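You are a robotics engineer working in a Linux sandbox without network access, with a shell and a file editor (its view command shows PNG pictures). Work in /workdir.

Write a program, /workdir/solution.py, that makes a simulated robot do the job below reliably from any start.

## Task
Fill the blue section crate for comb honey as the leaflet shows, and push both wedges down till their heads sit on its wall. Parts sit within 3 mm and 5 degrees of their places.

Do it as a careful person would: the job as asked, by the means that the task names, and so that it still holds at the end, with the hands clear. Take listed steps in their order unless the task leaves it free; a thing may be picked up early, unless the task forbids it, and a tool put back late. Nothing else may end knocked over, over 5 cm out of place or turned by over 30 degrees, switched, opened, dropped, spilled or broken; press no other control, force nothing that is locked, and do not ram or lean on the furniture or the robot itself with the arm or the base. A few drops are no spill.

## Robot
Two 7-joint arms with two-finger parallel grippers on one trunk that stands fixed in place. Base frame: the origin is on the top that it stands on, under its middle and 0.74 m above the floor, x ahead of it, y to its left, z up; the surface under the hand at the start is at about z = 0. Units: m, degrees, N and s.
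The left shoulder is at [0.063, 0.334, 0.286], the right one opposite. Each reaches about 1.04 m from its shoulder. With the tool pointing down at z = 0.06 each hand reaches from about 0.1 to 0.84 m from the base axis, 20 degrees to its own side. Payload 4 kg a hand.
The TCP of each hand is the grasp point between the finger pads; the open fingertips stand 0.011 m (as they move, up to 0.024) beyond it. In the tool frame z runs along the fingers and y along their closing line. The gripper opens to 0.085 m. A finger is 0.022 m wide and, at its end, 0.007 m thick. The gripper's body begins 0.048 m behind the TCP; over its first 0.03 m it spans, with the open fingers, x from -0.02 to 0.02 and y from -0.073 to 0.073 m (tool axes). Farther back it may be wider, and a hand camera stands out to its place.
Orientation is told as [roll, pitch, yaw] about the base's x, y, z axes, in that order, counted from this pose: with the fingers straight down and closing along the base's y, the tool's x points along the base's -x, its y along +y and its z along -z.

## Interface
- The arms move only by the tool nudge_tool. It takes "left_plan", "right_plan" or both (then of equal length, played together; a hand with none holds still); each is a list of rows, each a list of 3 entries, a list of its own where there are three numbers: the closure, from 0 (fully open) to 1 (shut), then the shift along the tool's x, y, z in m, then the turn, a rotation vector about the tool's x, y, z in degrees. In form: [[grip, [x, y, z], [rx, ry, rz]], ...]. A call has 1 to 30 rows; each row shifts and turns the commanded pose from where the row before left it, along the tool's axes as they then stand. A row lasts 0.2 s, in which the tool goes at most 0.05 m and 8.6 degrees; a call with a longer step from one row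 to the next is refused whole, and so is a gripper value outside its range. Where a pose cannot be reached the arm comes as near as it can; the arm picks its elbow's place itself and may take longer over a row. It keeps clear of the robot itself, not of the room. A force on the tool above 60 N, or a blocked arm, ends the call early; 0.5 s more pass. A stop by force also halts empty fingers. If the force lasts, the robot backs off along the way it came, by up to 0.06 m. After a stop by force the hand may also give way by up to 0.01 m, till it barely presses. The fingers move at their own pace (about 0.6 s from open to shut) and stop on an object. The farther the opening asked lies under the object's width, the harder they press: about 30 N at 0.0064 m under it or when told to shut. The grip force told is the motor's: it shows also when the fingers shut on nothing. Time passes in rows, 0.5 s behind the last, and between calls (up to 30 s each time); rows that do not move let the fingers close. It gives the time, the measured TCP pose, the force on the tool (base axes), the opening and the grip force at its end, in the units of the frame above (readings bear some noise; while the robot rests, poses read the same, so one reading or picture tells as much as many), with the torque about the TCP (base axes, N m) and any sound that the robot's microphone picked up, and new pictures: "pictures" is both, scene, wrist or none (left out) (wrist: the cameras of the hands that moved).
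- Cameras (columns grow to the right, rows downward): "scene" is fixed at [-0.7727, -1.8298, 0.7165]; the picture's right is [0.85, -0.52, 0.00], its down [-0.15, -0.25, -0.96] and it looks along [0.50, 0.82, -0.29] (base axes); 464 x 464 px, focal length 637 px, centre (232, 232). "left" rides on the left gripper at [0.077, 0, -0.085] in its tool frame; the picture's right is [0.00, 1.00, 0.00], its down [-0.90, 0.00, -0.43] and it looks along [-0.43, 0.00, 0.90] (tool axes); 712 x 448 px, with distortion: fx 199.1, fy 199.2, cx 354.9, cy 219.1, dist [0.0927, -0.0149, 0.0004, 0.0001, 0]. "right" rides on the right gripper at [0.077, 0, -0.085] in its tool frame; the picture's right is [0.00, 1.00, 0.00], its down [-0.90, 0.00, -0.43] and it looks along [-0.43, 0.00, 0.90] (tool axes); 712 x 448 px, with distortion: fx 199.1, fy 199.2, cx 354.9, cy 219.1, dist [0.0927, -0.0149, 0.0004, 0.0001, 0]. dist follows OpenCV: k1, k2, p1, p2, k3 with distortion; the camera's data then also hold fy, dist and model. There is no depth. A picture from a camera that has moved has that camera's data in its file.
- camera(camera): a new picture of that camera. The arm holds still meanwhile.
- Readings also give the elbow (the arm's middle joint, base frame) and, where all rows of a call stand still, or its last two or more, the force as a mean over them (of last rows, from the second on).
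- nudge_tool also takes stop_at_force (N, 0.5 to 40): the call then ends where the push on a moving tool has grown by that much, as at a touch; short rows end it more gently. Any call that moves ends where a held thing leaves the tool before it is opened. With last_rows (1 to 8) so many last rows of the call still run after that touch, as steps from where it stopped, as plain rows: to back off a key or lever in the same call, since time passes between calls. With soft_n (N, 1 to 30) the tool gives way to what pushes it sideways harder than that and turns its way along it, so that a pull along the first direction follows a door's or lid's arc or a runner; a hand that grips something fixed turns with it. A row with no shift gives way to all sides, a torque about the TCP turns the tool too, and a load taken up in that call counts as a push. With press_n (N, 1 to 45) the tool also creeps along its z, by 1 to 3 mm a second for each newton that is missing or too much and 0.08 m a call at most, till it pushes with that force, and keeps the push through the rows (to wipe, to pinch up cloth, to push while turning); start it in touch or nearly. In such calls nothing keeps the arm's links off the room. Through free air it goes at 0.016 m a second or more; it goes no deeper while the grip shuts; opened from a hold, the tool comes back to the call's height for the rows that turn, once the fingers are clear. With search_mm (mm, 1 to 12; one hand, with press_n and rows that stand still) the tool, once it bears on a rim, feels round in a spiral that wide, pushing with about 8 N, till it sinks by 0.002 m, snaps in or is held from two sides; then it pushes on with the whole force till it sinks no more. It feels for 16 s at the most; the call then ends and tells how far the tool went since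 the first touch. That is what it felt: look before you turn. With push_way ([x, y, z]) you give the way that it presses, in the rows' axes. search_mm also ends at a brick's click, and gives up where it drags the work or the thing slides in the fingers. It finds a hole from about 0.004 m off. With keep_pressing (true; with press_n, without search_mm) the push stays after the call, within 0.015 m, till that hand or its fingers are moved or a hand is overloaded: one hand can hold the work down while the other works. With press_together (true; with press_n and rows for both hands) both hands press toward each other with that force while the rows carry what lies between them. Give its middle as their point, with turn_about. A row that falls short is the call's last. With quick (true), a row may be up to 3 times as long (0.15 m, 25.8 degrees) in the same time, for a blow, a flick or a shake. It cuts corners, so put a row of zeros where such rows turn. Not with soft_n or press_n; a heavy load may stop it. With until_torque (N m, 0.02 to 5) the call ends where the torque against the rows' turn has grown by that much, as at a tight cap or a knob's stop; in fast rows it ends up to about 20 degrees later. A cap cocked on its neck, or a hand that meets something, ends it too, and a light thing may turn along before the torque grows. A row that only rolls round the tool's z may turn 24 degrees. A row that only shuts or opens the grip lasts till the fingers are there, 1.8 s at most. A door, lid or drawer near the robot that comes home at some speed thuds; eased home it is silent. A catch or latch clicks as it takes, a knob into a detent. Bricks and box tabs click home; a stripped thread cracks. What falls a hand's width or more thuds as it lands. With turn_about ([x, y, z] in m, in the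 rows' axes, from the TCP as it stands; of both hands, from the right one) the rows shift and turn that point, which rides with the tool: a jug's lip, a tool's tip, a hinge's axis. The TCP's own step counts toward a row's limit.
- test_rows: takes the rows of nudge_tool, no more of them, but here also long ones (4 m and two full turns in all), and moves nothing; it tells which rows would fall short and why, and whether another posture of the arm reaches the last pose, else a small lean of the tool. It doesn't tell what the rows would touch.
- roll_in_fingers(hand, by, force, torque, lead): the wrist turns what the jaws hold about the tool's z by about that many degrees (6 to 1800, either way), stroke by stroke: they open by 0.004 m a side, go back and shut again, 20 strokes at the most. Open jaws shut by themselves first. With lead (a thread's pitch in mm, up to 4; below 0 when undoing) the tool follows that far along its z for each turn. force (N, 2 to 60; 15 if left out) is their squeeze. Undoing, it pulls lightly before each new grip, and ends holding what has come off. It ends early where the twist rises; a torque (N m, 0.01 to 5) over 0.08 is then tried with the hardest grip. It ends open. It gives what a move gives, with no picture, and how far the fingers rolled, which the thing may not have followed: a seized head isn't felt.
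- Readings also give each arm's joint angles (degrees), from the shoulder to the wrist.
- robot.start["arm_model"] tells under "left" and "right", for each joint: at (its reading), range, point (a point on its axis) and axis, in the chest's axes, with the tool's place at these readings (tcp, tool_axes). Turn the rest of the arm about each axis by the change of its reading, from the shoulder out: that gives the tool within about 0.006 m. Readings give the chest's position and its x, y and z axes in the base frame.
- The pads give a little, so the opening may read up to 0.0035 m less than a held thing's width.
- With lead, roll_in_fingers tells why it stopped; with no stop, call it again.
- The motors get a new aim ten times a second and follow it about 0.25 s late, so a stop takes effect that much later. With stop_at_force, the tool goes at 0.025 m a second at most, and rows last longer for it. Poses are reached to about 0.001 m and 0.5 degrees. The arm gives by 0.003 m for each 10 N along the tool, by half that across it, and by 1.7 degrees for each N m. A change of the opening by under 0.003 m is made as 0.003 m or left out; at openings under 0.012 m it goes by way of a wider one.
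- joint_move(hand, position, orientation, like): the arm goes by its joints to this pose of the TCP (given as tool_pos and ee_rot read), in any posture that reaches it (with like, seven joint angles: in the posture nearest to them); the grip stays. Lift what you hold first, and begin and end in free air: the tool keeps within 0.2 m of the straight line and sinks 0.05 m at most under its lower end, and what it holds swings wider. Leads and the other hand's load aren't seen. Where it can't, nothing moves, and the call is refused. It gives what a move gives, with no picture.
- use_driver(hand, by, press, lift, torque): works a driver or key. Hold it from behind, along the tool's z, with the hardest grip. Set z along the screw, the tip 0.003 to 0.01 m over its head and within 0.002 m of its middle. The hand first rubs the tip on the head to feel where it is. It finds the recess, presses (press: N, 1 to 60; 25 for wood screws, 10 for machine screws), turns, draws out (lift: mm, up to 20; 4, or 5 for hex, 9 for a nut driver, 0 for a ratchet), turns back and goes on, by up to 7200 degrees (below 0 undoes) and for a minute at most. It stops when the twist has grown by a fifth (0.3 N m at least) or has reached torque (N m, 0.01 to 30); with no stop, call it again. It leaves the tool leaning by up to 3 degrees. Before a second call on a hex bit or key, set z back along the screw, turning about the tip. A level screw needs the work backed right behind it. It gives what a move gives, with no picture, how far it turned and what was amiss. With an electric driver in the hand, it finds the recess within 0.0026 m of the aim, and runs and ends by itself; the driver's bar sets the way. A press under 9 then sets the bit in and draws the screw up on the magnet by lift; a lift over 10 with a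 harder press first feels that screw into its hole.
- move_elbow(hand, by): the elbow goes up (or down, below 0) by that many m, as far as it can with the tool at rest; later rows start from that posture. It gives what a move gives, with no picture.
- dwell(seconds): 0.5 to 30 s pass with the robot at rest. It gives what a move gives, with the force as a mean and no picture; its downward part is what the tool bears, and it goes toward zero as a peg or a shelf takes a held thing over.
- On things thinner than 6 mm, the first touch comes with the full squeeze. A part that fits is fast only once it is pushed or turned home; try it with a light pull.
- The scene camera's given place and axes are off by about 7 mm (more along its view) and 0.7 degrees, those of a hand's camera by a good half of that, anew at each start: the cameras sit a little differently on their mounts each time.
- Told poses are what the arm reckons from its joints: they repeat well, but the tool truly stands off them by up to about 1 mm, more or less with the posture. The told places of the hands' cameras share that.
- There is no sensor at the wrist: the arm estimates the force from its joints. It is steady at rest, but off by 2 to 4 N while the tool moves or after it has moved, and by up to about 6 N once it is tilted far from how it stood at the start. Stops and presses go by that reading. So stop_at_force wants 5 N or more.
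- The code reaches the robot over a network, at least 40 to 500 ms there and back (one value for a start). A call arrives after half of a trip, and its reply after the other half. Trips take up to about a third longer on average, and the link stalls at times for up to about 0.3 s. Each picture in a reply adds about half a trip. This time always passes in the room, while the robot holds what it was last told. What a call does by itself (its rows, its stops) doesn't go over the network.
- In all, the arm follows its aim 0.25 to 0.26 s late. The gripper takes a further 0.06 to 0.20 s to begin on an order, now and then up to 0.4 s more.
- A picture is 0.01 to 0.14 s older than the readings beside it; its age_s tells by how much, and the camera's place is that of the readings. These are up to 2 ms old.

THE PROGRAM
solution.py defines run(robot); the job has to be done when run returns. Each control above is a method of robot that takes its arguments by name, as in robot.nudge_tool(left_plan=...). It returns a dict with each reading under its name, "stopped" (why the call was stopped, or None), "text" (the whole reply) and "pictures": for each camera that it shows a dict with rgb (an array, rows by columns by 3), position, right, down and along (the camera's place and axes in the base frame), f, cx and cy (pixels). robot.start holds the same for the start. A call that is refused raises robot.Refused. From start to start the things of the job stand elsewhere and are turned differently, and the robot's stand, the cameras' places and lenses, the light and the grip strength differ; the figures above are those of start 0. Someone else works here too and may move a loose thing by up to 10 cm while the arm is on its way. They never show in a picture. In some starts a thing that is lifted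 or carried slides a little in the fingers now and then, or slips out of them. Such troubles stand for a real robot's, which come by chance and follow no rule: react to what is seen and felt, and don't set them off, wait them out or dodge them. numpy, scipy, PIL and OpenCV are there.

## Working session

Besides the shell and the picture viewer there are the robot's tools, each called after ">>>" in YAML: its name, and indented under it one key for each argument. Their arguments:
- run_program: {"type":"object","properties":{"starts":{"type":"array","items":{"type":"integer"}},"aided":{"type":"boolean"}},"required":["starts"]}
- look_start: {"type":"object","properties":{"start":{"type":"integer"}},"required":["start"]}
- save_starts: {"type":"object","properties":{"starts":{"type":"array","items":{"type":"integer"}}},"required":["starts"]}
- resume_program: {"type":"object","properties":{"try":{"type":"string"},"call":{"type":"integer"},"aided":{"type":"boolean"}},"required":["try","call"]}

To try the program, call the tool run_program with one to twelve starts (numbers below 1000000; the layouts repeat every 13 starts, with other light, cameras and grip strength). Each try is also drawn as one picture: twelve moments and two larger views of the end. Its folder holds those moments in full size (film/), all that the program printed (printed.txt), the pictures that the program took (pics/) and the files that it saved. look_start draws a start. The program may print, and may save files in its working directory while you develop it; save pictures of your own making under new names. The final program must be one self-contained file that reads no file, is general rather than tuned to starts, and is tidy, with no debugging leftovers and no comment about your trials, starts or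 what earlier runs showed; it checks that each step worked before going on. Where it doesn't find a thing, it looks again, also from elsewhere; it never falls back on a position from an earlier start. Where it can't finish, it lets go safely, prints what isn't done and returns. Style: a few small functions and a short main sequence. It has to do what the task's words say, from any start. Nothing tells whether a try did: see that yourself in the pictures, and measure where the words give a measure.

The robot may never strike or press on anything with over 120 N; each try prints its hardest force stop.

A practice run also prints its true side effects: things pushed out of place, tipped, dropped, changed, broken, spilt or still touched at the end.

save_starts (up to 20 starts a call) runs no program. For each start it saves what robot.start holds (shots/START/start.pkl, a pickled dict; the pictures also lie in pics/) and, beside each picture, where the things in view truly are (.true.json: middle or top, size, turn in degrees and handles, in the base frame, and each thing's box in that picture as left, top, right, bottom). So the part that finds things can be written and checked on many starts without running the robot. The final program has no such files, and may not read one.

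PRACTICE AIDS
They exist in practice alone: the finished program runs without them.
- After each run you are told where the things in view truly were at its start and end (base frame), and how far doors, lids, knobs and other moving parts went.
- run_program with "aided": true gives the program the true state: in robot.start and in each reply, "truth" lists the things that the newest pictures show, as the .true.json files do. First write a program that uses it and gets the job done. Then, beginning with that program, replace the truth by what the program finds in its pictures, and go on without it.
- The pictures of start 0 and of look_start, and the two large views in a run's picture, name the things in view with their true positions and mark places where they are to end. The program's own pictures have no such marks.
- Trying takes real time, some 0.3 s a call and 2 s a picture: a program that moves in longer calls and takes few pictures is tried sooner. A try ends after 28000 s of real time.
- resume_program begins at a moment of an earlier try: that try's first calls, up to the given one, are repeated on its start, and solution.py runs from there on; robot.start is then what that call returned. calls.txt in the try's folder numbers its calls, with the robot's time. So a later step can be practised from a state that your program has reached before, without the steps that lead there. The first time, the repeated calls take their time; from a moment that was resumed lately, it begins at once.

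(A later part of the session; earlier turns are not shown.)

```bash
cd /workdir; cat src/f_robot.py
```

```text
# ---------------------------------------------------------------- moving and looking

ROW_LIMIT = np.array([0.046, 8.0])
LIFT, GAPE, RELEASE = 0.11, 0.011, 0.005


def straight(corners, step):
    """Poses along straight lines between the corners, a row apart."""
    poses = []
    for a, b in zip(corners, corners[1:]):
        count = int((apart(a, b) / (step, min(ROW_LIMIT[1], 400 * step))).max()) + 1
        poses += [a @ twist(between(a, b) * (i + 1) / count) for i in range(count)]
    return poses


class Arm:
    """One arm: its readings, the pose it was last told, and what it holds."""

    def __init__(self, robot, hand):
        self.robot, self.hand = robot, hand
        self.read(robot.start)
        self.aim, self.closure, self.load, self.hold = self.tool, 0.0, None, 0.0
        self.camera = Camera(robot.start["pictures"][hand], self.tool)
        self.free = View(self.camera, robot.start["pictures"][hand]["rgb"], self.tool, (), fingers(FULL_OPENING)).free

    def read(self, reply):
        position, angles, joints, self.opening, self.squeeze, force = (
            reply[f"{self.hand}_{name}"] for name in
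            ("tool_pos", "ee_rot", "joint angles", "gripper_width", "finger_force", "ft_force"))
        self.tool, self.joints, self.force = pose(*position, *angles) @ DOWN, np.array(joints), np.array(force)

    def points(self):
        """Points on the hand and on its load, in the tool's axes."""
        load = [apply(self.load.pose, self.load.shape.edges(0.015)[0])] if self.load else []
        return np.vstack([hand_points(self.opening)] + load)

    def held(self):
        """The load where it is in the room."""
        return Thing(self.load.kind, self.tool @ self.load.pose)

    def plan(self, poses):
        steps = [between(a, b) for a, b in zip([self.aim, *poses], poses)]
        return {f"{self.hand}_plan": [[self.closure, v[:3].tolist(), np.degrees(v[3:]).tolist()] for v in steps]}

    def arrived(self, reply, aim):
        """Takes in the reply to a move, and tells whether the tool got to its aim."""
        self.read(reply)
        there = not reply["stopped"] and (apart(aim, self.tool) < (0.012, 4)).all()
        self.aim = aim if there else self.tool
        self.check_hold()
        return there

    def check_hold(self):
        if self.load and self.opening < self.hold - 0.002:
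            self.dropped, self.load = self.held(), None
            raise Trouble(f"the {self.dropped.kind} slipped out")

    def follow(self, poses, **stops):
        """Moves through the poses, a row each. Tells whether a touch ended the move."""
        for i in range(0, len(poses), 30):
            reply = self.robot.nudge_tool(pictures="none", **self.plan(poses[i:i + 30]), **stops)
            if not self.arrived(reply, poses[i:i + 30][-1]):
                if stops and reply["stopped"]:
                    return True
                raise Trouble(f"the {self.hand} arm stopped short: {reply['stopped']}")
        return False

    def move(self, goal):
        self.follow(straight([self.aim, goal], ROW_LIMIT[0]))

    def feel(self, goals, step=0.005, force=10):
        """Moves slowly through the goals, allowing for how far the arm is off its aim. Tells whether it met nothing."""
        allowance = inv(self.tool) @ self.aim
        return not self.follow(straight([self.aim, *(goal @ allowance for goal in goals)], step), stop_at_force=force)

    def grip(self, opening):
        self.closure = float(np.clip(1 - opening / FULL_OPENING, 0, 1))
        self.follow([self.aim])

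    def take(self, part, width):
        self.grip(width - 0.008)
        if abs(self.opening - width) > min(0.004, width / 2):
            raise Trouble(f"the grip missed the {part.kind}")
        self.hold, self.load = self.opening, Thing(part.kind, aligned(inv(self.tool) @ part.pose, np.eye(3)[1], np.zeros(3)))
        self.load.pose[1, 3] = 0

    def release(self):
        """Opens the fingers a little and draws them off what they held."""
        away, self.load = self.held().pose[:3, 2] if self.load else UP, None
        self.grip(self.opening + RELEASE)
        self.feel([pose(*0.03 * away) @ self.tool])
        self.move(raised(self.aim, 0.05))

    def rise(self):
        """Goes straight up till hand and load are above what stands on the bench."""
        self.feel([raised(self.tool, max(0.15 - apply(self.tool, self.points())[:, 2].min(), 0))])

    def swing(self, joints):
        """Goes by the joints, in two halves where the tool's way bows much."""
        start, middle, goal = links(self.hand, np.linspace(self.joints, joints, 3))[2]
        ends = np.array([start[:3, 3], goal[:3, 3]])
        if norm(middle[:3, 3] - ends.mean(0)) > 0.12 or middle[2, 3] < ends[:, 2].min() - 0.025:
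            self.swing((self.joints + joints) / 2)
            return self.swing(joints)
        angles = Rotation.from_matrix((goal @ DOWN)[:3, :3]).as_euler("xyz", degrees=True)
        try:
            reply = self.robot.joint_move(hand=self.hand, position=goal[:3, 3].tolist(), orientation=angles.tolist(), like=joints.tolist())
        except self.robot.Refused as refusal:
            raise Trouble(f"the {self.hand} arm can't get there: {refusal}")
        if not self.arrived(reply, goal):
            raise Trouble(f"the {self.hand} arm stopped short: {reply['stopped']}")
        self.aim = self.tool


def joint_line(corners, step):
    pieces = [np.linspace(a, b, int(np.abs(b - a).max() / step) + 2)[1:] for a, b in zip(corners, corners[1:])]
    return np.vstack(pieces)


def detours(hand, start, goal, level):
    """Postures to try on the way between two: above the ends, with the upper arm upright, then random ones ever farther off.

    With level, the hand leans as it does at one of the ends and stays at about their height."""
    ends = links(hand, np.array([start, goal]))[2]
    for height in (0.02, 0.04, 0.08, 0.12, 0.18):
        yield from posture(hand, raised(ends, height))
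    for end, lean in product((start, goal), (0.5, 0)):
        yield end * (1, lean, 1, 1, 1, 1, 1)
    random = np.random.default_rng(0)
    for spread in np.linspace(0.2, 2, 500):
        joints = start + random.random() * (goal - start)
        shift, turned = spread * random.normal((0, 0, 0.04), 0.06), spread * random.normal(0, (0.15, 0.15, 0.6))
        tool = pose(*shift) @ links(hand, joints)[2][0] @ twist(np.r_[0, 0, 0, turned])
        if level:
            end = ends[random.integers(2)]
            R = tool[:2, :3] @ end[:2, :3].T
            yaw = np.degrees(np.arctan2(R[1, 0] - R[0, 1], R[0, 0] + R[1, 1]))
            tool = pose(*tool[:2, 3], ends[:, 2, 3].max() + 0.05 * random.random(), yaw=yaw) @ pose(*-end[:3, 3]) @ end
        yield posture(hand, tool, spread * random.normal(0, 8))[0]
        if spread > 0.5 and not level:
            yield joints + spread * random.normal(0, 15, 7)


def route(room, hand, start, goal, points, load=None, ease=1):
    """Postures from start to goal between which the arm keeps clear. Two trees grow till they meet.

    A load is carried low, level and away from the bench's edge; ease tells how strictly."""
    def gaps(joints):
        yield joint_room(joints).min()
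        tools = links(hand, joints)[2]
        if load:
            middle = apply(tools @ load.pose, load.shape.middle[None])[:, 0]
            yield -middle[:, 2].max()
            yield (tools @ load.pose)[:, 2, 2].min()
            yield BENCH_WIDTH - room.bench.depth(middle).max()
        yield room.thing_gap(tools, points).min()
        yield room.robot_gap(hand, joints, points).min()

    def clear(a, b):
        return all(gap >= need for step in (15, 2.5) for gap, need in zip(gaps(joint_line([a, b], step)), needed))

    def grown(tree, target):
        for branch in sorted(tree, key=lambda branch: norm(branch[-1] - target) + 20 * len(branch))[:3]:
            if clear(branch[-1], target):
                tree.append([*branch, target])
                return tree[-1]

    care = [(1, 0.02 * ease), (1, 0.01 * ease ** 2), (0.15, 0.01 * ease)] if load else []
    wanted, margin = np.transpose([(3, 1), *care, (0.025, 0.002), (0.025, 0.002)])
    needed = np.minimum(wanted, np.array(list(gaps(np.array([start, goal])))) - margin)
    if clear(start, goal):
        return [start, goal]
    trees = [[start]], [[goal]]
    for via in detours(hand, start, goal, load and ease < 4):
        if np.isfinite(via).all() and clear(via, via):
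            there, back = (grown(tree, via) for tree in trees)
            if there and back:
                corners = there + back[-2::-1]
                for i in range(len(corners) - 2, 0, -1):
                    if clear(corners[i - 1], corners[i + 1]):
                        del corners[i]
                return corners
    if load and ease < 16:
        return route(room, hand, start, goal, points, load, ease * 2.5)
    raise Trouble(f"no free way for the {hand} arm")


@lru_cache(None)
def lookout(hand, azimuth, radius, tilt, height, yaw=180):
    """A tool pose out from the shoulder that looks down; at the usual yaw the camera is on the far side."""
    side = 1 if hand == "left" else -1
    return pose(*SHOULDER[hand][:2], yaw=side * azimuth) @ pose(radius, 0, height, pitch=-tilt) @ pose(yaw=yaw) @ DOWN


class Cell:
    """The robot and what it knows of the bench."""

    def __init__(self, robot, steps):
        self.robot, self.steps, self.places = robot, steps, [place for group in steps for place in group]
        self.arms = {hand: Arm(robot, hand) for hand in HANDS}
        self.scene_camera = Camera(robot.start["pictures"]["scene"], np.eye(4))
        self.things, self.misses, self.rest, self.centre = [], [], {}, None
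        self.start_views = [self.view(name, picture) for name, picture in robot.start["pictures"].items()]
        self.bench = find_bench(self.start_views)

    def view(self, name, picture):
        rods, hands = list(MAST), {hand: (fingers(round(arm.opening, 3)), arm.tool) for hand, arm in self.arms.items()}
        for hand, arm in self.arms.items():
            rods += [(SHOULDER[hand] * (1, 1, 0), SHOULDER[hand], LINK_RADIUS)] + arm_rods(hand, arm.joints)[:2 if hand == name else 3]
        if name == "scene":
            return View(self.scene_camera, picture["rgb"], np.eye(4), [r for r in rods if r[0][2] < 0.8], None, hands.values())
        return View(self.arms[name].camera, picture["rgb"], self.arms[name].tool, rods, hands[name][0], [hands[other(name)]])

    def look(self, *arms):
        reply = self.robot.dwell(seconds=0.5)
        for arm in arms:
            arm.read(reply)
            arm.check_hold()
        return [self.view(arm.hand, self.robot.camera(camera=arm.hand)["pictures"][arm.hand]) for arm in arms]

    def room(self, hand, parked=False, more=()):
        """What is in a hand's way now, or once the other arm is parked."""
        arm = self.arms[other(hand)]
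        things = [*self.things, *more] + ([arm.held()] if arm.load else [])
        return Room(self.bench, things, self.rest[arm.hand] if parked else arm.joints)

    @property
    def crate(self):
        return next(thing for thing in self.things if thing.kind == "crate")

    def contents(self):
        return tuple(place.part for place in self.places if place.part)

    def pack(self, place, T):
        """Notes that a place is filled, with its part's pose in the crate's axes."""
        place.part = Thing(place.kind, T)
        self.crate.contents = self.contents()

    def travel(self, arm, goal):
        """Takes the arm through free air to a posture."""
        for joints in route(self.room(arm.hand), arm.hand, arm.joints, goal, arm.points(), arm.load)[1:]:
            arm.swing(joints)

    def clear_postures(self, hand, tools):
        """Those of the tool poses that an empty hand can take with room to spare, as postures."""
        room, points, joints = self.room(hand), hand_points(FULL_OPENING), posture(hand, tools)
        joints = joints[joint_room(joints) > 5]
        return joints[(room.robot_gap(hand, joints, points) > 0.03) & (room.thing_gap(links(hand, joints)[2], points) > 0.04)]

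    def park(self, arm):
        """Takes an arm out of the other one's way."""
        self.rest[arm.hand] = arm.joints
        for joints in self.clear_postures(arm.hand, [lookout(arm.hand, a, 0.3, 0, 0.34) for a in (90, 75, 60, 45, 30, 105, 120, 15, 0)])[:1]:
            self.rest[arm.hand] = joints
            if apart(links(arm.hand, joints)[2][0], arm.tool)[0] > 0.03:
                self.travel(arm, joints)

    def lookouts(self, centre, radius, count, hands=HANDS):
        """Postures, by hand, from which the cameras best see the bench round a centre."""
        cells = plane(0.08, radius / 8, centre, (radius, radius)).reshape(-1, 3)
        depth = self.bench.depth(cells)
        cells = cells[(norm(cells[:, :2] - centre) < radius) & (depth > 0.2) & (depth < BENCH_WIDTH)]
        options = []
        for hand in hands:
            arm = self.arms[hand]
            tools = [lookout(hand, *spot) for spot in product(range(-120, 151, 30), (0.3, 0.45), (0, 20), (0.28, 0.33))]
            for joints in self.clear_postures(hand, tools):
                local = apply(inv(links(hand, joints)[2][0] @ arm.camera.mount), cells)
                worth = sample(arm.free, arm.camera.lens.pixels(local)[None])[0] * np.minimum(1, (0.35 / norm(local)) ** 2)
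                options.append([hand, joints, worth])
        chosen, seen = {hand: [] for hand in hands}, 0
        for _ in range(min(count, len(options))):
            best = int(np.argmax([np.sqrt(seen + worth + 0.05).sum() for _, _, worth in options]))
            hand, joints, worth = options.pop(best)
            chosen[hand].append(joints)
            seen = seen + worth
            for option in options:
                if option[0] == hand and abs(option[1][0] - joints[0]) < 5:
                    option[2] = option[2] / 2
        return chosen

    def survey(self, centre, radius, count, hands=HANDS):
        """New views of the bench round a centre."""
        views = []
        for hand, postures in self.lookouts(centre, radius, count, hands).items():
            arm = self.arms[hand]
            for joints in sorted(postures, key=lambda joints: abs(joints[0] - arm.joints[0])):
                self.travel(arm, joints)
                views += self.look(arm)
            if len(hands) > 1:
                self.park(arm)
        return views

    def side_posts(self, arm, facing, stages):
        """Postures from which an arm's camera sees a face from the side, the best first. Stages are pairs of room and target."""
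        target, random = stages[0][1], np.random.default_rng(0)
        tools = np.tile(np.eye(4), (40000, 1, 1))
        tools[:, :3, :3] = Rotation.from_euler("zyz", random.uniform((0, 100, 0), (360, 180, 360), (len(tools), 3)), degrees=True).as_matrix()
        tools[:, :3, 3] = target * (1, 1, 0) + random.uniform((-0.5, -0.5, 0.16), (0.5, 0.5, 0.34), (len(tools), 3))
        joints = posture(arm.hand, tools)
        tools, joints = tools[joint_room(joints) > 10], joints[joint_room(joints) > 10]
        frames, spread = tools @ arm.camera.mount, target + 0.08 * np.vstack([np.eye(3), -np.eye(3)])
        free = sample(arm.free, arm.camera.lens.pixels(apply(inv(frames), spread))).mean(1)
        distance, sight = norm(frames[:, :3, 3] - target), unit(frames[:, :3, 3] - target)
        worth = free ** 3 * (0.3 * norm(sight[:, :2]) + np.abs(sight @ facing)) / np.maximum(distance, 0.27)
        worth *= ramp(sight[:, 2], -0.2, 0.35) * (1 - np.abs(joints - arm.joints).max(1) / 600)
        for i in np.argsort(-worth)[:(worth > 0.3).sum()]:
            rays = [apply(inv(tools[i]), np.linspace(aim + 0.1 * sight[i], frames[i, :3, 3], 25)) for _, aim in stages]
            if all(room.robot_gap(arm.hand, joints[i], points)[0] > gap and room.thing_gap(tools[i], points)[0] > gap
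                   for (room, _), ray in zip(stages, rays) for points, gap in ((arm.points(), 0.045), (ray, 0.01))):
                yield joints[i]
```

```bash
cd /workdir; cat src/g_planning.py src/h_job.py
```

```text
# ---------------------------------------------------------------- planning

def at(x, y, z, roll=0.0, pitch=0.0):
    return pose(x * MM, y * MM, z * MM, roll, pitch)


@dataclass(eq=False)
class Place:
    """Where a part belongs, in the crate's axes: x along it, -y towards the wall with the ribs."""
    name: str
    kind: str
    pose: np.ndarray
    part: Thing = None

    def way(self, side, beside):
        """The part's poses on its way in, in legs, from above the crate to where it is let go.

        Each tight gap is entered one side at a time: the part is set lightly against that side before it passes the other.
        A board dips the end at which it is held, a section uses the separator and its neighbour."""
        x, y, z = self.pose[:3, 3] / MM
        away, against, dip = -3 * side, 1.6 * side, 3 * side
        if self.kind == "separator":
            return [[at(0, y, 110)], [at(0, y, 81)], [at(0, y, 58), at(away, y, 38, pitch=dip)],
                    [at(away, y, 24, pitch=dip), at(against, y, 24, pitch=dip), at(against, y, 18)], [at(0, y, z + 0.3)]]
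        if self.kind == "follower":
            return [[at(away, y - 10, 130)], [at(away, y - 10, 86, pitch=dip), at(away, y - 4, 86, pitch=dip)],
                    [at(away, y - 4, 74.5, pitch=dip), at(against, y - 4, 74.5, pitch=dip), at(against, y - 4, 67)],
                    [at(0, y - 3, 9)], [at(0, y + 0.4, z + 0.5)]]
        if self.kind == "wedge":
            return [[at(x, y - 4, 120)], [at(x, y - 4, 81), at(x, y + 3.3, 81)], [at(x, y + 3.3, 72), at(x, y + 0.6, z + 29)]]
        clear, down, last = x + np.sign(x) * np.array((3, -1.2, -0.3) if beside else (-3.5, -3.5, 0.5))
        if y > 0:
            return [[at(clear, y + 3, 125)], [at(clear, y + 3, 83)], [at(down, y - 1.4, 81), at(down, y - 1.4, 68)],
                    [at((down + x) / 2, y - 0.3, 10)], [at(last, y - 0.3, z + 0.3)]]
        # The front row leans outward, which leaves room for a finger between the rows.
        legs = [[(clear, 118)], [(clear, 78)], [(down, 76), (down, 63)], [((down + x) / 2, 5)], [(last, 0)]]
        return [[at(u, y, z + 3.6, roll=8) @ at(0, 0, up) for u, up in leg] for leg in legs]

    def tools(self, grasp, beside=False):
        """The tool's poses on that way, for a tool pose in the place's axes."""
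        return [[T @ grasp for T in leg] for leg in self.way(1 if grasp[0, 3] > 0 else -1, beside)]


def leaflet_steps():
    """The places, in groups that are filled one after the other."""
    return [[Place("the separator", "separator", at(0, 11, 13.5))],
            [Place("a section of the back row", "section", at(x, 37, 5)) for x in (-54.5, 54.5)],
            [Place("a section of the front row", "section", at(x, -15, 5)) for x in (-54.5, 54.5)],
            [Place("the follower", "follower", at(0, -44, 5))],
            [Place("a wedge", "wedge", at(x, -59.5, 23)) for x in (-65, 65)]]


@dataclass(eq=False)
class Grasp:
    """The tool's pose in a part's axes."""
    pose: np.ndarray
    width: float
    effort: float


# For each kind: the turn from its y to the closing line, its width there, and how deep and where along its top it is taken.
HOLDS = {"section": [(0, 0.048, 0.022, (0, 0.025, -0.025, 0.042, -0.042))],
         "separator": [(0, 0.003, 0.027, (0, 0.06, -0.06, 0.085, -0.085))],
         "follower": [(0, 0.01, 0.024, (0,))], "wedge": [(90, 0.024, 0.026, (0,)), (0, 0.02, 0.026, (0,))]}


@lru_cache
def grasps(kind):
    found = []
    for turned, width, depth, offsets in HOLDS[kind]:
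        for offset, tilt, side, deep in product(offsets, range(-70, 71, 10), (0, 180), (depth, 0.018)):
            tips = SHAPES[kind].high[2] - deep + 0.011 * abs(np.sin(np.radians(tilt)))
            T = pose(yaw=turned) @ pose(offset, 0, tips, pitch=tilt) @ pose(yaw=side) @ DOWN @ pose(z=-fingertip(width))
            camera_below = max(0, -T[2, 0])
            found.append(Grasp(T, width, abs(tilt) / 10 + abs(offset) / 0.025 + 4 * camera_below + 3 * (deep < depth)))
    return sorted(found, key=lambda grasp: grasp.effort)


def passage(room, hand, tools, opening):
    """How awkward it is for a hand to pass these tool poses, and the posture to begin in."""
    options = [(np.inf, None)]
    for swivel in (0, 20, -20, 40, -40):
        joints = posture(hand, tools, swivel)
        play = joint_room(joints).min()
        if play > 4 and np.ptp(joints, axis=0).max() < 90 and abs(swivel) / 10 < options[-1][0]:
            gap = room.robot_gap(hand, joints, hand_points(opening)).min()
            if gap > 0.022:
                options.append((abs(swivel) / 10 + 5 * ramp(gap, 0.06, 0.022) + 3 * ramp(play, 15, 4), joints[0]))
    effort, joints = min(options, key=lambda option: option[0])
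    gap = -1 if joints is None else room.thing_gap(tools, hand_points(opening, 0.005)).min()
    return (effort + 3 * ramp(gap, 0.005, 0.001), joints) if gap > 0.001 else (np.inf, None)


@dataclass
class Plan:
    effort: float
    part: Thing = None
    place: Place = None
    hand: str = None
    grasp: Grasp = None
    flip: np.ndarray = None
    over_part: np.ndarray = None
    over_place: np.ndarray = None


def plan_next(cell):
    """How to bring the next part in, chosen so that the others of its kind can still reach their places."""
    group = next(group for group in cell.steps if not all(place.part for place in group))
    kind = group[0].kind
    empty = [place for place in cell.places if place.kind == kind and not place.part]
    parts = [thing for thing in cell.things if thing.kind == kind]
    earlier = [Thing(kind, cell.crate.pose @ place.pose) for place in group if not place.part]

    @lru_cache(None)
    def fetch(part, grasp, hand):
        tools = np.array([raised(part.pose @ grasp.pose, height) for height in (LIFT, 0.025, 0)])
        return passage(cell.room(hand, parked=True), hand, tools, grasp.width + GAPE)

    @lru_cache(None)
    def bring(place, grasp, hand, flip):
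        room = cell.room(hand, parked=True, more=[] if place in group else earlier)
        tools = cell.crate.pose @ np.array([leg[0] for leg in place.tools(pose(yaw=flip) @ grasp.pose)[:-1]] + place.tools(pose(yaw=flip) @ grasp.pose)[-1])
        return passage(room, hand, tools, grasp.width + RELEASE)

    @lru_cache(None)
    def pair(part, place):
        best = Plan(100, part, place)
        for grasp, hand, flip in product(grasps(kind), HANDS, (0,) if kind == "wedge" else (0, 180)):
            if grasp.effort < best.effort and grasp.effort + fetch(part, grasp, hand)[0] < best.effort:
                (first, over_part), (second, over_place) = fetch(part, grasp, hand), bring(place, grasp, hand, flip)
                swing = 0 if over_place is None else np.abs(over_part - over_place).max() / 120
                again = sum(miss.part is part and miss.hand == hand and apart(miss.grasp.pose, grasp.pose)[1] < 25 for miss in cell.misses)
                plan = Plan(grasp.effort + first + second + swing + 5 * again, part, place, hand, grasp, pose(yaw=flip), over_part, over_place)
                best = min(best, plan, key=lambda plan: plan.effort)
        return best

    orders = [[pair(part, place) for part, place in zip(order, empty)] for order in permutations(parts)]
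    for order in sorted(orders, key=lambda order: sum(plan.effort for plan in order)):
        for plan in sorted(order, key=lambda plan: -plan.effort):
            if plan.hand and plan.place in group:
                return plan
    raise Trouble(f"no arm can bring {group[0].name} in")


def plan_press(cell, wedge):
    """The hand, its posture above a wedge, and the tool pose at which shut fingertips meet the wedge's top."""
    best = np.inf, None, None, None
    for hand, yaw, tilt in product(HANDS, range(0, 360, 30), (0, 15, -15, 30, -30)):
        lean = pose(yaw=yaw) @ pose(pitch=tilt) @ DOWN @ pose(z=-fingertip(0))
        tool = cell.crate.pose @ wedge.pose @ pose(z=SHAPES["wedge"].high[2] + 0.011 * abs(np.sin(np.radians(tilt)))) @ lean
        if abs(tilt) / 5 < best[0]:
            effort, joints = passage(cell.room(hand, parked=True), hand, np.array([raised(tool, up) for up in (0.08, 0.02, 0.006)]), 0)
            if joints is not None:
                effort += abs(tilt) / 5 + np.abs(joints - cell.arms[hand].joints).max() / 120
                best = min(best, (effort, hand, joints, inv(cell.crate.pose) @ tool), key=lambda option: option[0])
    if not best[1]:
        raise Trouble("no arm can press a wedge")
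    return best[1:]

# ---------------------------------------------------------------- knowing where things are

STOCK = {"crate": 1, "section": 4, "separator": 1, "follower": 1, "wedge rack": 1, "wedge": 2}


def park_both(cell):
    views = []
    for arm in sorted(cell.arms.values(), key=lambda arm: -abs(arm.tool[1, 3])):
        cell.park(arm)
        views += cell.look(arm)
    return views


def blue_spot(views, bench):
    grid = plane(0.05, 0.01)
    blue = sum(ndimage.gaussian_filter(view.shows("blue", grid), 5) for view in views)
    return grid.reshape(-1, 3)[(blue * (bench.depth(grid) > 0.26)).argmax(), :2]


def get_bearings(cell):
    """Finds the bench and the crate's whereabouts, and learns how the hands' cameras sit and see. Gives the views taken."""
    views = cell.start_views + park_both(cell)
    cell.bench = find_bench(views)
    cell.centre = blue_spot(views, cell.bench)
    views += cell.survey(cell.centre, 0.48, 7)
    for arm in cell.arms.values():
        calibrate(arm.camera, views)
        balance(arm.camera, views, cell.bench)
    cell.bench, cell.start_views = find_bench(views), None
    return [view for view in views if view.camera is not cell.scene_camera]


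def missing(cell, kind):
    return STOCK[kind] - sum(thing.kind == kind for holder in cell.things for thing in (holder, *holder.contents))


def search(cell, views):
    """Adds the missing things that the views show."""
    for kind in STOCK:
        if missing(cell, kind) and kind == "wedge":
            for rack in [thing for thing in cell.things if thing.kind == "wedge rack"]:
                cell.things += wedges_in(rack, views, [thing for thing in cell.things if thing is not rack])
        elif missing(cell, kind):
            model = Thing(kind, None, cell.contents() if kind == "crate" else ())
            cell.things += find(views, model, missing(cell, kind), cell.things, cell.bench, cell.centre, 0.6, TURNED_MOUNT)
            fit(views, dict.fromkeys(cell.things, STANDING), (), TURNED_MOUNT, BLURS[2:])
        if kind == "crate" and not missing(cell, kind):
            cell.centre = cell.crate.pose[:2, 3]


def take_stock(cell):
    """Looks the bench over. Forgets what isn't where it was, and searches for what is missing, if need be from other places."""
    views = get_bearings(cell) if cell.start_views else park_both(cell) + cell.survey(cell.centre, 0.48, 7)
    for thing in list(cell.things):
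        try:
            locate(cell, views, thing)
        except Trouble:
            cell.things.remove(thing)
    for aside in (0, 0.3, -0.3, None):
        search(cell, views)
        if not any(missing(cell, kind) for kind in STOCK):
            return find_leaflets(cell.bench, views, cell.things)
        if aside is not None:
            views += cell.survey(cell.centre + aside * cell.bench.frame[:2, 1], 0.25, 4)
    raise Trouble("can't find the " + " and the ".join(kind for kind in STOCK if missing(cell, kind)))


def locate(cell, views, thing):
    """Corrects the pose of a standing thing."""
    others = [t for t in cell.things if t is not thing] + [arm.held() for arm in cell.arms.values() if arm.load]
    share, seen = best_fit(views, around(replace(thing, pose=aligned(thing.pose, UP, thing.pose[:3, 3]))), others, OTHER_ARM)
    if share < SEEN:
        raise Trouble(f"the {thing.kind} isn't where it was")
    thing.pose = seen.pose


def locate_load(cell, views, arm):
    """Corrects how the load sits in the fingers, where it may have slid and swung."""
    closing, pads, crate = np.abs(arm.load.pose[1, :3]), arm.tool @ pose(z=0.012), cell.crate
    firm, loose = (slack(*(0.5 + 6 * k * (1 - closing)), *(0.4 + 4 * k * closing)) for k in (0, 1 if len(views) > 1 else 0.2))
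    slides = [(0, 0, firm, BLURS[2:]), (0, 0, loose, BLURS[2:]), (0, 0, loose, BLURS)]
    slides += [(drop, turned, loose, BLURS) for turned in (0, 8, -8, 16, -16, 26, -26, 38, -38) for drop in (0.003, 0.01)]
    guesses = (({Thing(arm.load.kind, raised(pads @ pose(pitch=turned) @ inv(pads) @ arm.held().pose, -drop)): play,
                 replace(crate): slack(1, 1, 1, 0.2, 0.2, 0.5)}, blurs) for drop, turned, play, blurs in slides)
    share, held, seen = best_fit(views, guesses, [thing for thing in cell.things if thing is not crate], OTHER_ARM, 3)
    if share < SEEN:
        raise Trouble(f"lost sight of the {held.kind} in the hand")
    arm.load.pose = inv(arm.tool) @ crate.pose @ inv(seen.pose) @ held.pose


def seated(cell, views, place):
    """Measures a packed part against the crate, and tells whether it sits in its place."""
    crate = replace(cell.crate, contents=tuple(part for part in cell.crate.contents if part is not place.part))
    guesses = [({Thing(place.kind, raised(crate.pose @ place.pose, up)): SEATED, replace(crate): SEATED}, blurs)
               for up, blurs in ((0, BLURS[2:]), (0, BLURS), (0.008, BLURS))]
    share, part, crate = best_fit(views, guesses, [thing for thing in cell.things if thing.kind != "crate"], OTHER_ARM)
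    seen = inv(crate.pose) @ part.pose
    if share > SEEN:
        cell.pack(place, seen)
    return share > SEEN and (apart(seen, place.pose) < (0.003, 5)).all()


# ---------------------------------------------------------------- the job

ATTEMPTS = 6


def pick(cell, plan):
    arm, part, width = cell.arms[plan.hand], plan.part, plan.grasp.width
    cell.park(cell.arms[other(plan.hand)])
    arm.grip(width + GAPE)
    cell.travel(arm, plan.over_part)
    for height in (0.03, 0):
        locate(cell, cell.look(arm), part)
        if not arm.feel([raised(part.pose @ plan.grasp.pose, height)]):
            raise Trouble(f"the hand met something at the {part.kind}")
    arm.take(part, width)
    cell.things.remove(part)
    if not arm.feel([raised(arm.tool, 0.06)]):
        raise Trouble(f"the {part.kind} is stuck")
    arm.move(raised(arm.aim, LIFT - 0.06))


def put_back(cell, plan):
    """Sets the held part down where it was taken."""
    arm = cell.arms[plan.hand]
    cell.travel(arm, plan.over_part)
    arm.feel([raised(plan.part.pose @ inv(arm.load.pose), height) for height in (0.07, 0.001)])
    arm.release()
    cell.things.append(plan.part)


def post_watcher(cell, arm, tools):
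    """Brings the free hand to where it sees the load from the side, while the arm passes these tool poses."""
    watcher = cell.arms[other(arm.hand)]
    watcher.grip(FULL_OPENING)
    now, low = cell.room(watcher.hand), posture(arm.hand, tools[-1])[0]
    stages = [(now, arm.held().middle - 0.04 * UP)]
    if np.isfinite(low).all():
        stages.append((replace(now, other_arm=low), tools[-1][:3, 3] * (1, 1, 0) + 0.085 * UP))
    for joints in islice(cell.side_posts(watcher, arm.tool[:3, 1], stages), 4):
        with suppress(Trouble):
            cell.travel(watcher, joints)
            return [watcher]
    return []


def misfit(cell, eyes, goal):
    """Looks, and tells how far the load's farthest corner is from where a pose in the crate's axes puts it."""
    views, arm = cell.look(*eyes), eyes[0]
    locate(cell, views, cell.crate)
    locate_load(cell, views, arm)
    corners = arm.load.shape.corners.reshape(-1, 3)
    return norm(apply(arm.held().pose, corners) - apply(cell.crate.pose @ goal, corners)).max()


def lower(cell, eyes, legs):
    """Takes the load through the legs of its way in, with a look after each. Tells whether it arrived; if not, it backs out."""
    arm, passed = eyes[0], legs[0][:1]

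    def carry(leg):
        return arm.feel([cell.crate.pose @ T @ inv(arm.load.pose) for T in leg], 0.004)

    misfit(cell, eyes, legs[0][0])
    for leg in legs:
        free = carry(leg)
        off = misfit(cell, eyes, leg[-1])
        if free and 0.002 < off and len(passed) < 3:
            free = carry(leg[-1:])
            off = misfit(cell, eyes, leg[-1])
        if off > (0.007 if leg is legs[-1] and arm.load.kind == "wedge" else 0.004) or not (free or leg is legs[-1]):
            carry(passed[::-1])
            return False
        passed = passed + leg
    return True


def insert(cell, plan):
    arm, place = cell.arms[plan.hand], plan.place
    cell.travel(arm, plan.over_place)
    beside = any(mate.part for group in cell.steps if place in group for mate in group)
    planned = place.tools(plan.flip @ plan.grasp.pose, beside)
    eyes = [arm] + post_watcher(cell, arm, [cell.crate.pose @ leg[-1] for leg in planned])
    legs = [[T @ inv(plan.grasp.pose) for T in leg] for leg in planned]
    if not any(lower(cell, eyes, legs) for _ in range(3)):
        raise Trouble(f"the {place.kind} doesn't go in")
    arm.release()
    cell.pack(place, place.pose)
    seated(cell, cell.look(*eyes), place)


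def fetch_next(cell):
    """Brings the next part into the crate. If that fails with the part still in the hand, it goes back."""
    plan = plan_next(cell)
    arm = cell.arms[plan.hand]
    try:
        pick(cell, plan)
        insert(cell, plan)
    except Trouble:
        cell.misses.append(plan)
        with suppress(Trouble):
            if arm.load:
                arm.rise()
                cell.park(cell.arms[other(plan.hand)])
                put_back(cell, plan)
        raise


def press(cell, place):
    """Pushes a wedge down with the shut fingertips till they feel its head sit on the wall."""
    hand, above, touch = plan_press(cell, place)
    arm = cell.arms[hand]
    cell.park(cell.arms[other(hand)])
    arm.grip(0)
    cell.travel(arm, above)
    locate(cell, cell.look(arm), cell.crate)
    seat = cell.crate.pose @ touch
    arm.feel([raised(seat, 0.035)])
    for force in (20, 35):
        arm.feel([raised(seat, -0.0004 * force)], 0.003, force)
        left = arm.tool[2, 3] - seat[2, 3]
        arm.move(raised(seat, max(left, 0) + 0.005))
        if left < 0.002:
            return arm.move(raised(seat, 0.08))
    raise Trouble("a wedge doesn't go down")


def free_hands(cell):
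    for arm in cell.arms.values():
        with suppress(Trouble):
            if arm.squeeze > 5:
                arm.release()
            arm.rise()


def run(robot):
    cell = Cell(robot, leaflet_steps())
    for _ in range(ATTEMPTS):
        try:
            take_stock(cell)
            while not all(place.part for place in cell.places):
                fetch_next(cell)
            for place in cell.steps[-1]:
                press(cell, place)
            views = cell.survey(cell.crate.pose[:2, 3], 0.15, 4)
            locate(cell, views, cell.crate)
            undone = [place.name for place in cell.places if not seated(cell, views, place)]
            break
        except Trouble as trouble:
            print("Trouble:", trouble)
            undone = [place.name for place in cell.places if not place.part] or ["a wedge"]
            free_hands(cell)
    print("Not in its place: " + ", ".join(undone) if undone else "The crate is filled and wedged.")
```

```bash
cd /workdir; cat dev/hooks.py dev/lib.py dev/t_start.py dev/brief.sh dev/build.py dev/ed.py dev/show.py dev/fake.py
```

```text
# ================================================================ dev hooks
import pickle as _pk, time as _tm, sys as _sys
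np.set_printoptions(precision=3, suppress=True, linewidth=200, legacy='1.25')
_N=[0]; _T0=_tm.time(); _LAST={'t':0,'calls':0}; _LOG=open('log.txt','w')
def log(*a): print(f"[{_LAST['t']:.0f}]",*a,file=_LOG,flush=True)
def _md(v): return ' '.join(f'{x:.1f}' for x in np.r_[v[:3]*1000,np.degrees(v[3:])])
def _wrap(owner,name):
    def deco(f):
        if owner is None: old=globals()[name]; globals()[name]=lambda *a,**k:f(old,*a,**k)
        else: old=getattr(owner,name); setattr(owner,name,lambda *a,**k:f(old,*a,**k))
    return deco
@_wrap(Cell,'view')
def _(old,self,name,picture):
    v=old(self,name,picture); v.n=_N[0]; _N[0]+=1; _LAST['cell']=self
    arms={h:dict(tool=a.tool,joints=a.joints,opening=a.opening,mount=a.camera.mount,load=a.load and (a.load.kind,a.load.pose)) for h,a in self.arms.items()}
    _pk.dump(dict(name=name,picture=picture,arms=arms,things=[(t.kind,t.pose) for t in self.things],wall=getattr(self,'wall',None),truth=_LAST.get('truth'),t=_LAST['t']),open(f'v{v.n:03d}.pkl','wb'))
    return v
@_wrap(Cell,'look')
def _(old,self,*arm):
    class R:
        def __getattr__(s,n): return getattr(robot,n)
        def camera(s,**k):
            r=robot.camera(**k); _LAST['truth']=r.get('truth'); return r
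    robot=self.robot; self.robot=R()
    try: return old(self,*arm)
    finally: self.robot=robot
@_wrap(Arm,'read')
def _(old,self,reply):
    old(self,reply); _LAST['t']=reply['time']
    if reply['stopped']: log('  STOP',self.hand,reply['stopped'],'tool',self.tool[:3,3],'F',self.force,'w',self.opening)
    for l in reply['text'].split('\n'):
        if any(k in l for k in('sound','thud','click','short','slip','left the')): log('  TEXT',l[:200])
@_wrap(Cell,'travel')
def _(old,self,arm,goal):
    old(self,arm,goal); log('  travel',arm.hand,goal.round(),'off',(arm.joints-goal).round())
@_wrap(Arm,'swing')
def _(old,self,j):
    old(self,j)
    if norm(links(self.hand,self.joints)[0]-links(self.hand,j)[0])[0]>0.03: log('  SWING OFF',self.hand,j.round(),(self.joints-j).round())
@_wrap(Arm,'feel')
def _(old,self,goal,*a,**k):
    r=old(self,goal,*a,**k); log('  feel',r,'off',_md(between(goal[-1],self.tool)),'F',self.force); return r
@_wrap(Arm,'grip')
def _(old,self,w):
    old(self,w); log(f'  grip {w*1000:.1f} -> {self.opening*1000:.1f} {self.squeeze}N')
@_wrap(None,'examine')
def _(old,views,slacks,*a,**k):
    before={t:t.pose for t in slacks}; r=old(views,slacks,*a,**k); cell=_LAST['cell']
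    if len(views)<=2:
        crate=next((t for t in slacks if t.kind=='crate'),None)
        log(f'  v{views[0].n}{"+"*(len(views)-1)}',' | '.join(f"{t.kind[:3]} {s:.2f} "+(f"at {_md(between(crate.pose,t.pose@pose(yaw=180*((inv(crate.pose)@t.pose)[0,0]<0))))} " if crate and t is not crate else '')+(f"moved {_md(between(before[t],t.pose))}" if len(slacks)==1 or (len(slacks)==2 and t is not crate) else '') for t,s in zip(slacks,r)))
    return r
@_wrap(None,'plan_next')
def _(old,*a,**k):
    p=old(*a,**k); log('PLAN',p.place.name,p.place.pose[:2,3],p.hand,f'effort {p.effort:.1f} part',p.part.pose[:3,3],'grasp',p.grasp.pose[:3,3],'z',p.grasp.pose[:3,2],'x',p.grasp.pose[:3,0],'real',round(_tm.time()-_T0)); return p
@_wrap(Trouble,'__init__')
def _(old,self,*a):
    old(self,*a); log('TROUBLE',*a)
@_wrap(None,'misfit')
def _(old,cell,eyes,goal):
    r=old(cell,eyes,goal); log(f'  misfit {r*1000:.1f}:',_md(between(cell.crate.pose@goal@pose(yaw=180*(goal[0,0]<0)),eyes[0].held().pose@pose(yaw=180*(goal[0,0]<0))))); return r
import glob,pickle,sys,json
sys.path.insert(0,'/workdir/dev')
for f in sorted(glob.glob('/workdir/src/*.py')): exec(compile(open(f).read(),f,'exec'))
from lay import layout,WALL
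np.set_printoptions(precision=3,suppress=True,linewidth=200)
from types import SimpleNamespace as NS
K={'section crate':'crate','honey section':'section','slotted separator':'separator','follower board':'follower','wedge':'wedge','wedge rack':'wedge rack','board rack':'board rack'}
def true_things(s):
    return [Thing(K[t['name']],pose(t['centre'][0],t['centre'][1],t['foot_top_z'][0],yaw=t['yaw'])) for t in layout(s%13) if K.get(t['name']) in SHAPES]
def load_run(run,which=None,told=False):
    """views of a run, rebuilt offline"""
    fs=sorted(glob.glob(f'/workdir/runs/{run}/v*.pkl')); cams={}; views=[]
    for i,f in enumerate(fs):
        if i>2 and which is not None and i not in which: continue
        d=pickle.load(open(f,'rb')); n=d['name']
        if n not in cams: cams[n]=Camera(d['picture'],np.eye(4) if n=='scene' else d['arms'][n]['tool'])
        if which is not None and i not in which: continue
        c=NS(arms={h:NS(camera=cams.get(h),**a) for h,a in d['arms'].items()},scene_camera=cams.get('scene'))
        v=Cell.view(c,n,d['picture']); v.d=d; v.n=i; v.name=n
        if told and n!='scene': v.carrier=told_frame(d['picture'])@inv(cams[n].mount)
        views.append(v)
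    return views
def draw(view,things,scale=2,others=(),box=None):
    im=cv2.resize(view.rgb[...,::-1].astype(np.uint8),None,fx=scale,fy=scale,interpolation=cv2.INTER_CUBIC)
    for t in things:
        tr=Trace(view,t,[*things,*others],2)
        if not tr.count: continue
        sure=tr.pull(np.zeros(12),0.5)[1]/tr.weight
        for p,s in zip((tr.pixels+0.5)*scale-0.5,sure): cv2.circle(im,tuple(int(round(x)) for x in p),0 if scale<3 else 1,(0,255,0) if s>0.5 else (255,0,255),-1)
    return im[::-1,::-1].copy() if view.camera.lens.size[0]>500 else im
def tile(ims,cols,out='/tmp/m.png'):
    H=max(i.shape[0] for i in ims);W=max(i.shape[1] for i in ims)
    ims=[np.pad(i,((0,H-i.shape[0]),(0,W-i.shape[1]),(0,0))) for i in ims]
    while len(ims)%cols: ims.append(ims[0]*0)
    cv2.imwrite(out,np.vstack([np.hstack(ims[i:i+cols]) for i in range(0,len(ims),cols)]).astype(np.uint8))
def mmdeg(v): return np.r_[v[:3]*1000,np.degrees(v[3:])].round(2)
SURVEYS=sorted((g.split('/')[-1] for g in glob.glob('/workdir/runs/009_*')+glob.glob('/workdir/runs/010_*')),key=lambda r:int(r.split('start')[1])%13)
def start_of(run): return int(run.split('start')[1])
def load_view(run,n):
    """one view with the state it was taken in -> view, things, held"""
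    import os
    run=glob.glob(f'/workdir/runs/{run}*')[0] if '/' not in run and not os.path.isdir(f'/workdir/runs/{run}') else f'/workdir/runs/{run}'
    d=pickle.load(open(f'{run}/v{n:03d}.pkl','rb')); name=d['name']; a=d['arms'][name]
    cam=Camera(d['picture'],a['tool']); cam.mount=a['mount']
    c=NS(arms={h:NS(camera=cam,**x) for h,x in d['arms'].items()})
    v=Cell.view(c,name,d['picture']); v.d=d; v.n=n; v.name=name
    things=[Thing(k,p) for k,p in d['things']]
    return v,things,a['load'] and Thing(a['load'][0],a['tool']@a['load'][1])
# parking and survey from every saved start; checks the way against the true things and the best known bench
exec(open('/workdir/dev/lib.py').read()); exec(open('/workdir/dev/fake.py').read())
import time,os
from multiprocessing import Pool
cv2.setNumThreads(1)
def one(s):
    st=pickle.load(open(f'/workdir/shots/{s}/start.pkl','rb')); t0=time.time(); cell=Cell(Fake(st),leaflet_steps())
    true=Bench(*pickle.load(open(sorted(glob.glob(f'/workdir/dev/bench{s%13}_*'))[-1 if s%13!=4 else 0],'rb'))); tt=true_things(s); worst=[9,9]; db=inv(true.frame)@cell.bench.frame
    for arm in cell.arms.values():
        def sw(j,arm=arm,old=arm.swing):
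            L=joint_line([arm.joints,j],3); room=Room(true,tt,cell.arms[other(arm.hand)].joints)
            worst[:]=np.minimum(worst,(room.robot_gap(arm.hand,L,arm.points()).min(),room.thing_gap(links(arm.hand,L)[2],arm.points()).min())); Arm.swing(arm,j)
        arm.swing=sw
    try:
        park_both(cell); c=[t for t in tt if t.kind=='crate'][0].pose[:2,3]; n=len(cell.survey(c,0.48,7)); r='ok'
    except Trouble as e: r=str(e)
    return s%13,f"{s%13}/{s} {r} bench {db[0,3]*100:.0f},{np.degrees(db[1,0]):.0f} gaps {worst[0]*1000:.0f} {worst[1]*1000:.0f} {time.time()-t0:.0f}s"
with Pool(2) as p: print(' | '.join(l for _,l in sorted(p.map(one,[int(d) for d in os.listdir('/workdir/shots')]))))
for r in "$@"; do echo "== $r"; grep -E 'PLAN|misfit|STOP|TEXT|TROUBLE|SWING' runs/$r/log.txt | sed -E 's/^\[[0-9]+\] +misfit ([0-9.]+):.*/\1/; s/PLAN (a|the) (.*) \[[-0-9. ]*\] (left|right) effort ([0-9.]+).*/PLAN \2 \3 \4/; s/section of the //; s/STOP (left|right) stopped[^:]*: (.{22}).*/STOP(\2)/; s/ +/ /g' | tr '\n' ' ' | sed -E 's/(\[[0-9]+\] PLAN)/\n\1/g'; echo; done
import glob,sys
s=''.join(open(f).read().rstrip('\n')+'\n\n' for f in sorted(glob.glob('/workdir/src/*.py'))).rstrip('\n')+'\n'
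for f in sys.argv[1:]: s+=open('/workdir/dev/'+f+'.py').read()
open('/workdir/solution.py','w').write(s); compile(s,'s','exec'); print(len(s.split('\n')),'lines')
def sub(p,*pairs):
    p='/workdir/'+p; s=open(p).read()
    for a,b in pairs:
        assert a in s,(p,a)
        s=s.replace(a,b)
    open(p,'w').write(s)
def cut(p,a,b,new):
    """replace from marker a up to marker b (None: the end)"""
    p='/workdir/'+p; s=open(p).read(); i=s.index(a); j=len(s) if b is None else s.index(b,i+1)
    open(p,'w').write(s[:i]+new+s[j:])
# show.py scale cols run:n ...   (state as before the look)
exec(open('/workdir/dev/lib.py').read())
ims=[]
for a in sys.argv[3:]:
    run,ns=a.split(':')
    for n in ns.split(','):
        v,th,held=load_view(run,int(n)); k=float(sys.argv[1])
        im=draw(v,th+([held] if held else []),k); im=im[:,int(130*k):-int(130*k)].copy(); cv2.putText(im,f'{run}:{n}',(3,14),0,0.5,(255,255,255),1); ims.append(im)
tile(ims,int(sys.argv[2]))
# kinematic stand-in for the robot, for offline checks of the planner
class Fake:
    class Refused(Exception): pass
    def __init__(s,start):
        s.start=start; s.st=dict(start); s.t=0
        s.T={h:pose(*start[h+'_tool_pos'],*start[h+'_ee_rot'])@DOWN for h in HANDS}
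    def rep(s,h=None,q=None):
        if h:
            T=s.T[h]; s.st[h+'_tool_pos']=T[:3,3].tolist(); s.st[h+'_ee_rot']=Rotation.from_matrix((T@DOWN)[:3,:3]).as_euler('xyz',degrees=True).tolist()
            s.st[h+'_joint angles']=list(posture(h,T)[0] if q is None else q)
        s.st['time']=s.t; s.st['text']=''; return dict(s.st)
    def nudge_tool(s,**k):
        h='left' if 'left_plan' in k else 'right'; rows=k[h+'_plan']; assert 1<=len(rows)<=30
        for g,d,r in rows:
            assert norm(d)<=0.05 and norm(r)<=8.6,(d,r)
            s.T[h]=s.T[h]@twist(np.r_[d,np.radians(r)]); s.st[h+'_gripper_width']=0.085*(1-g); s.t+=0.2
        s.t+=0.7
        return s.rep(h)
    def test_rows(s,**k): return {'text':''}
    def joint_move(s,hand,position,orientation,like):
        s.T[hand]=pose(*position,*orientation)@DOWN; s.t+=4; return s.rep(hand,like)
    def dwell(s,seconds): s.t+=seconds; return s.rep()
    def camera(s,camera): return {'pictures':{camera:s.start['pictures'][camera]}}
```

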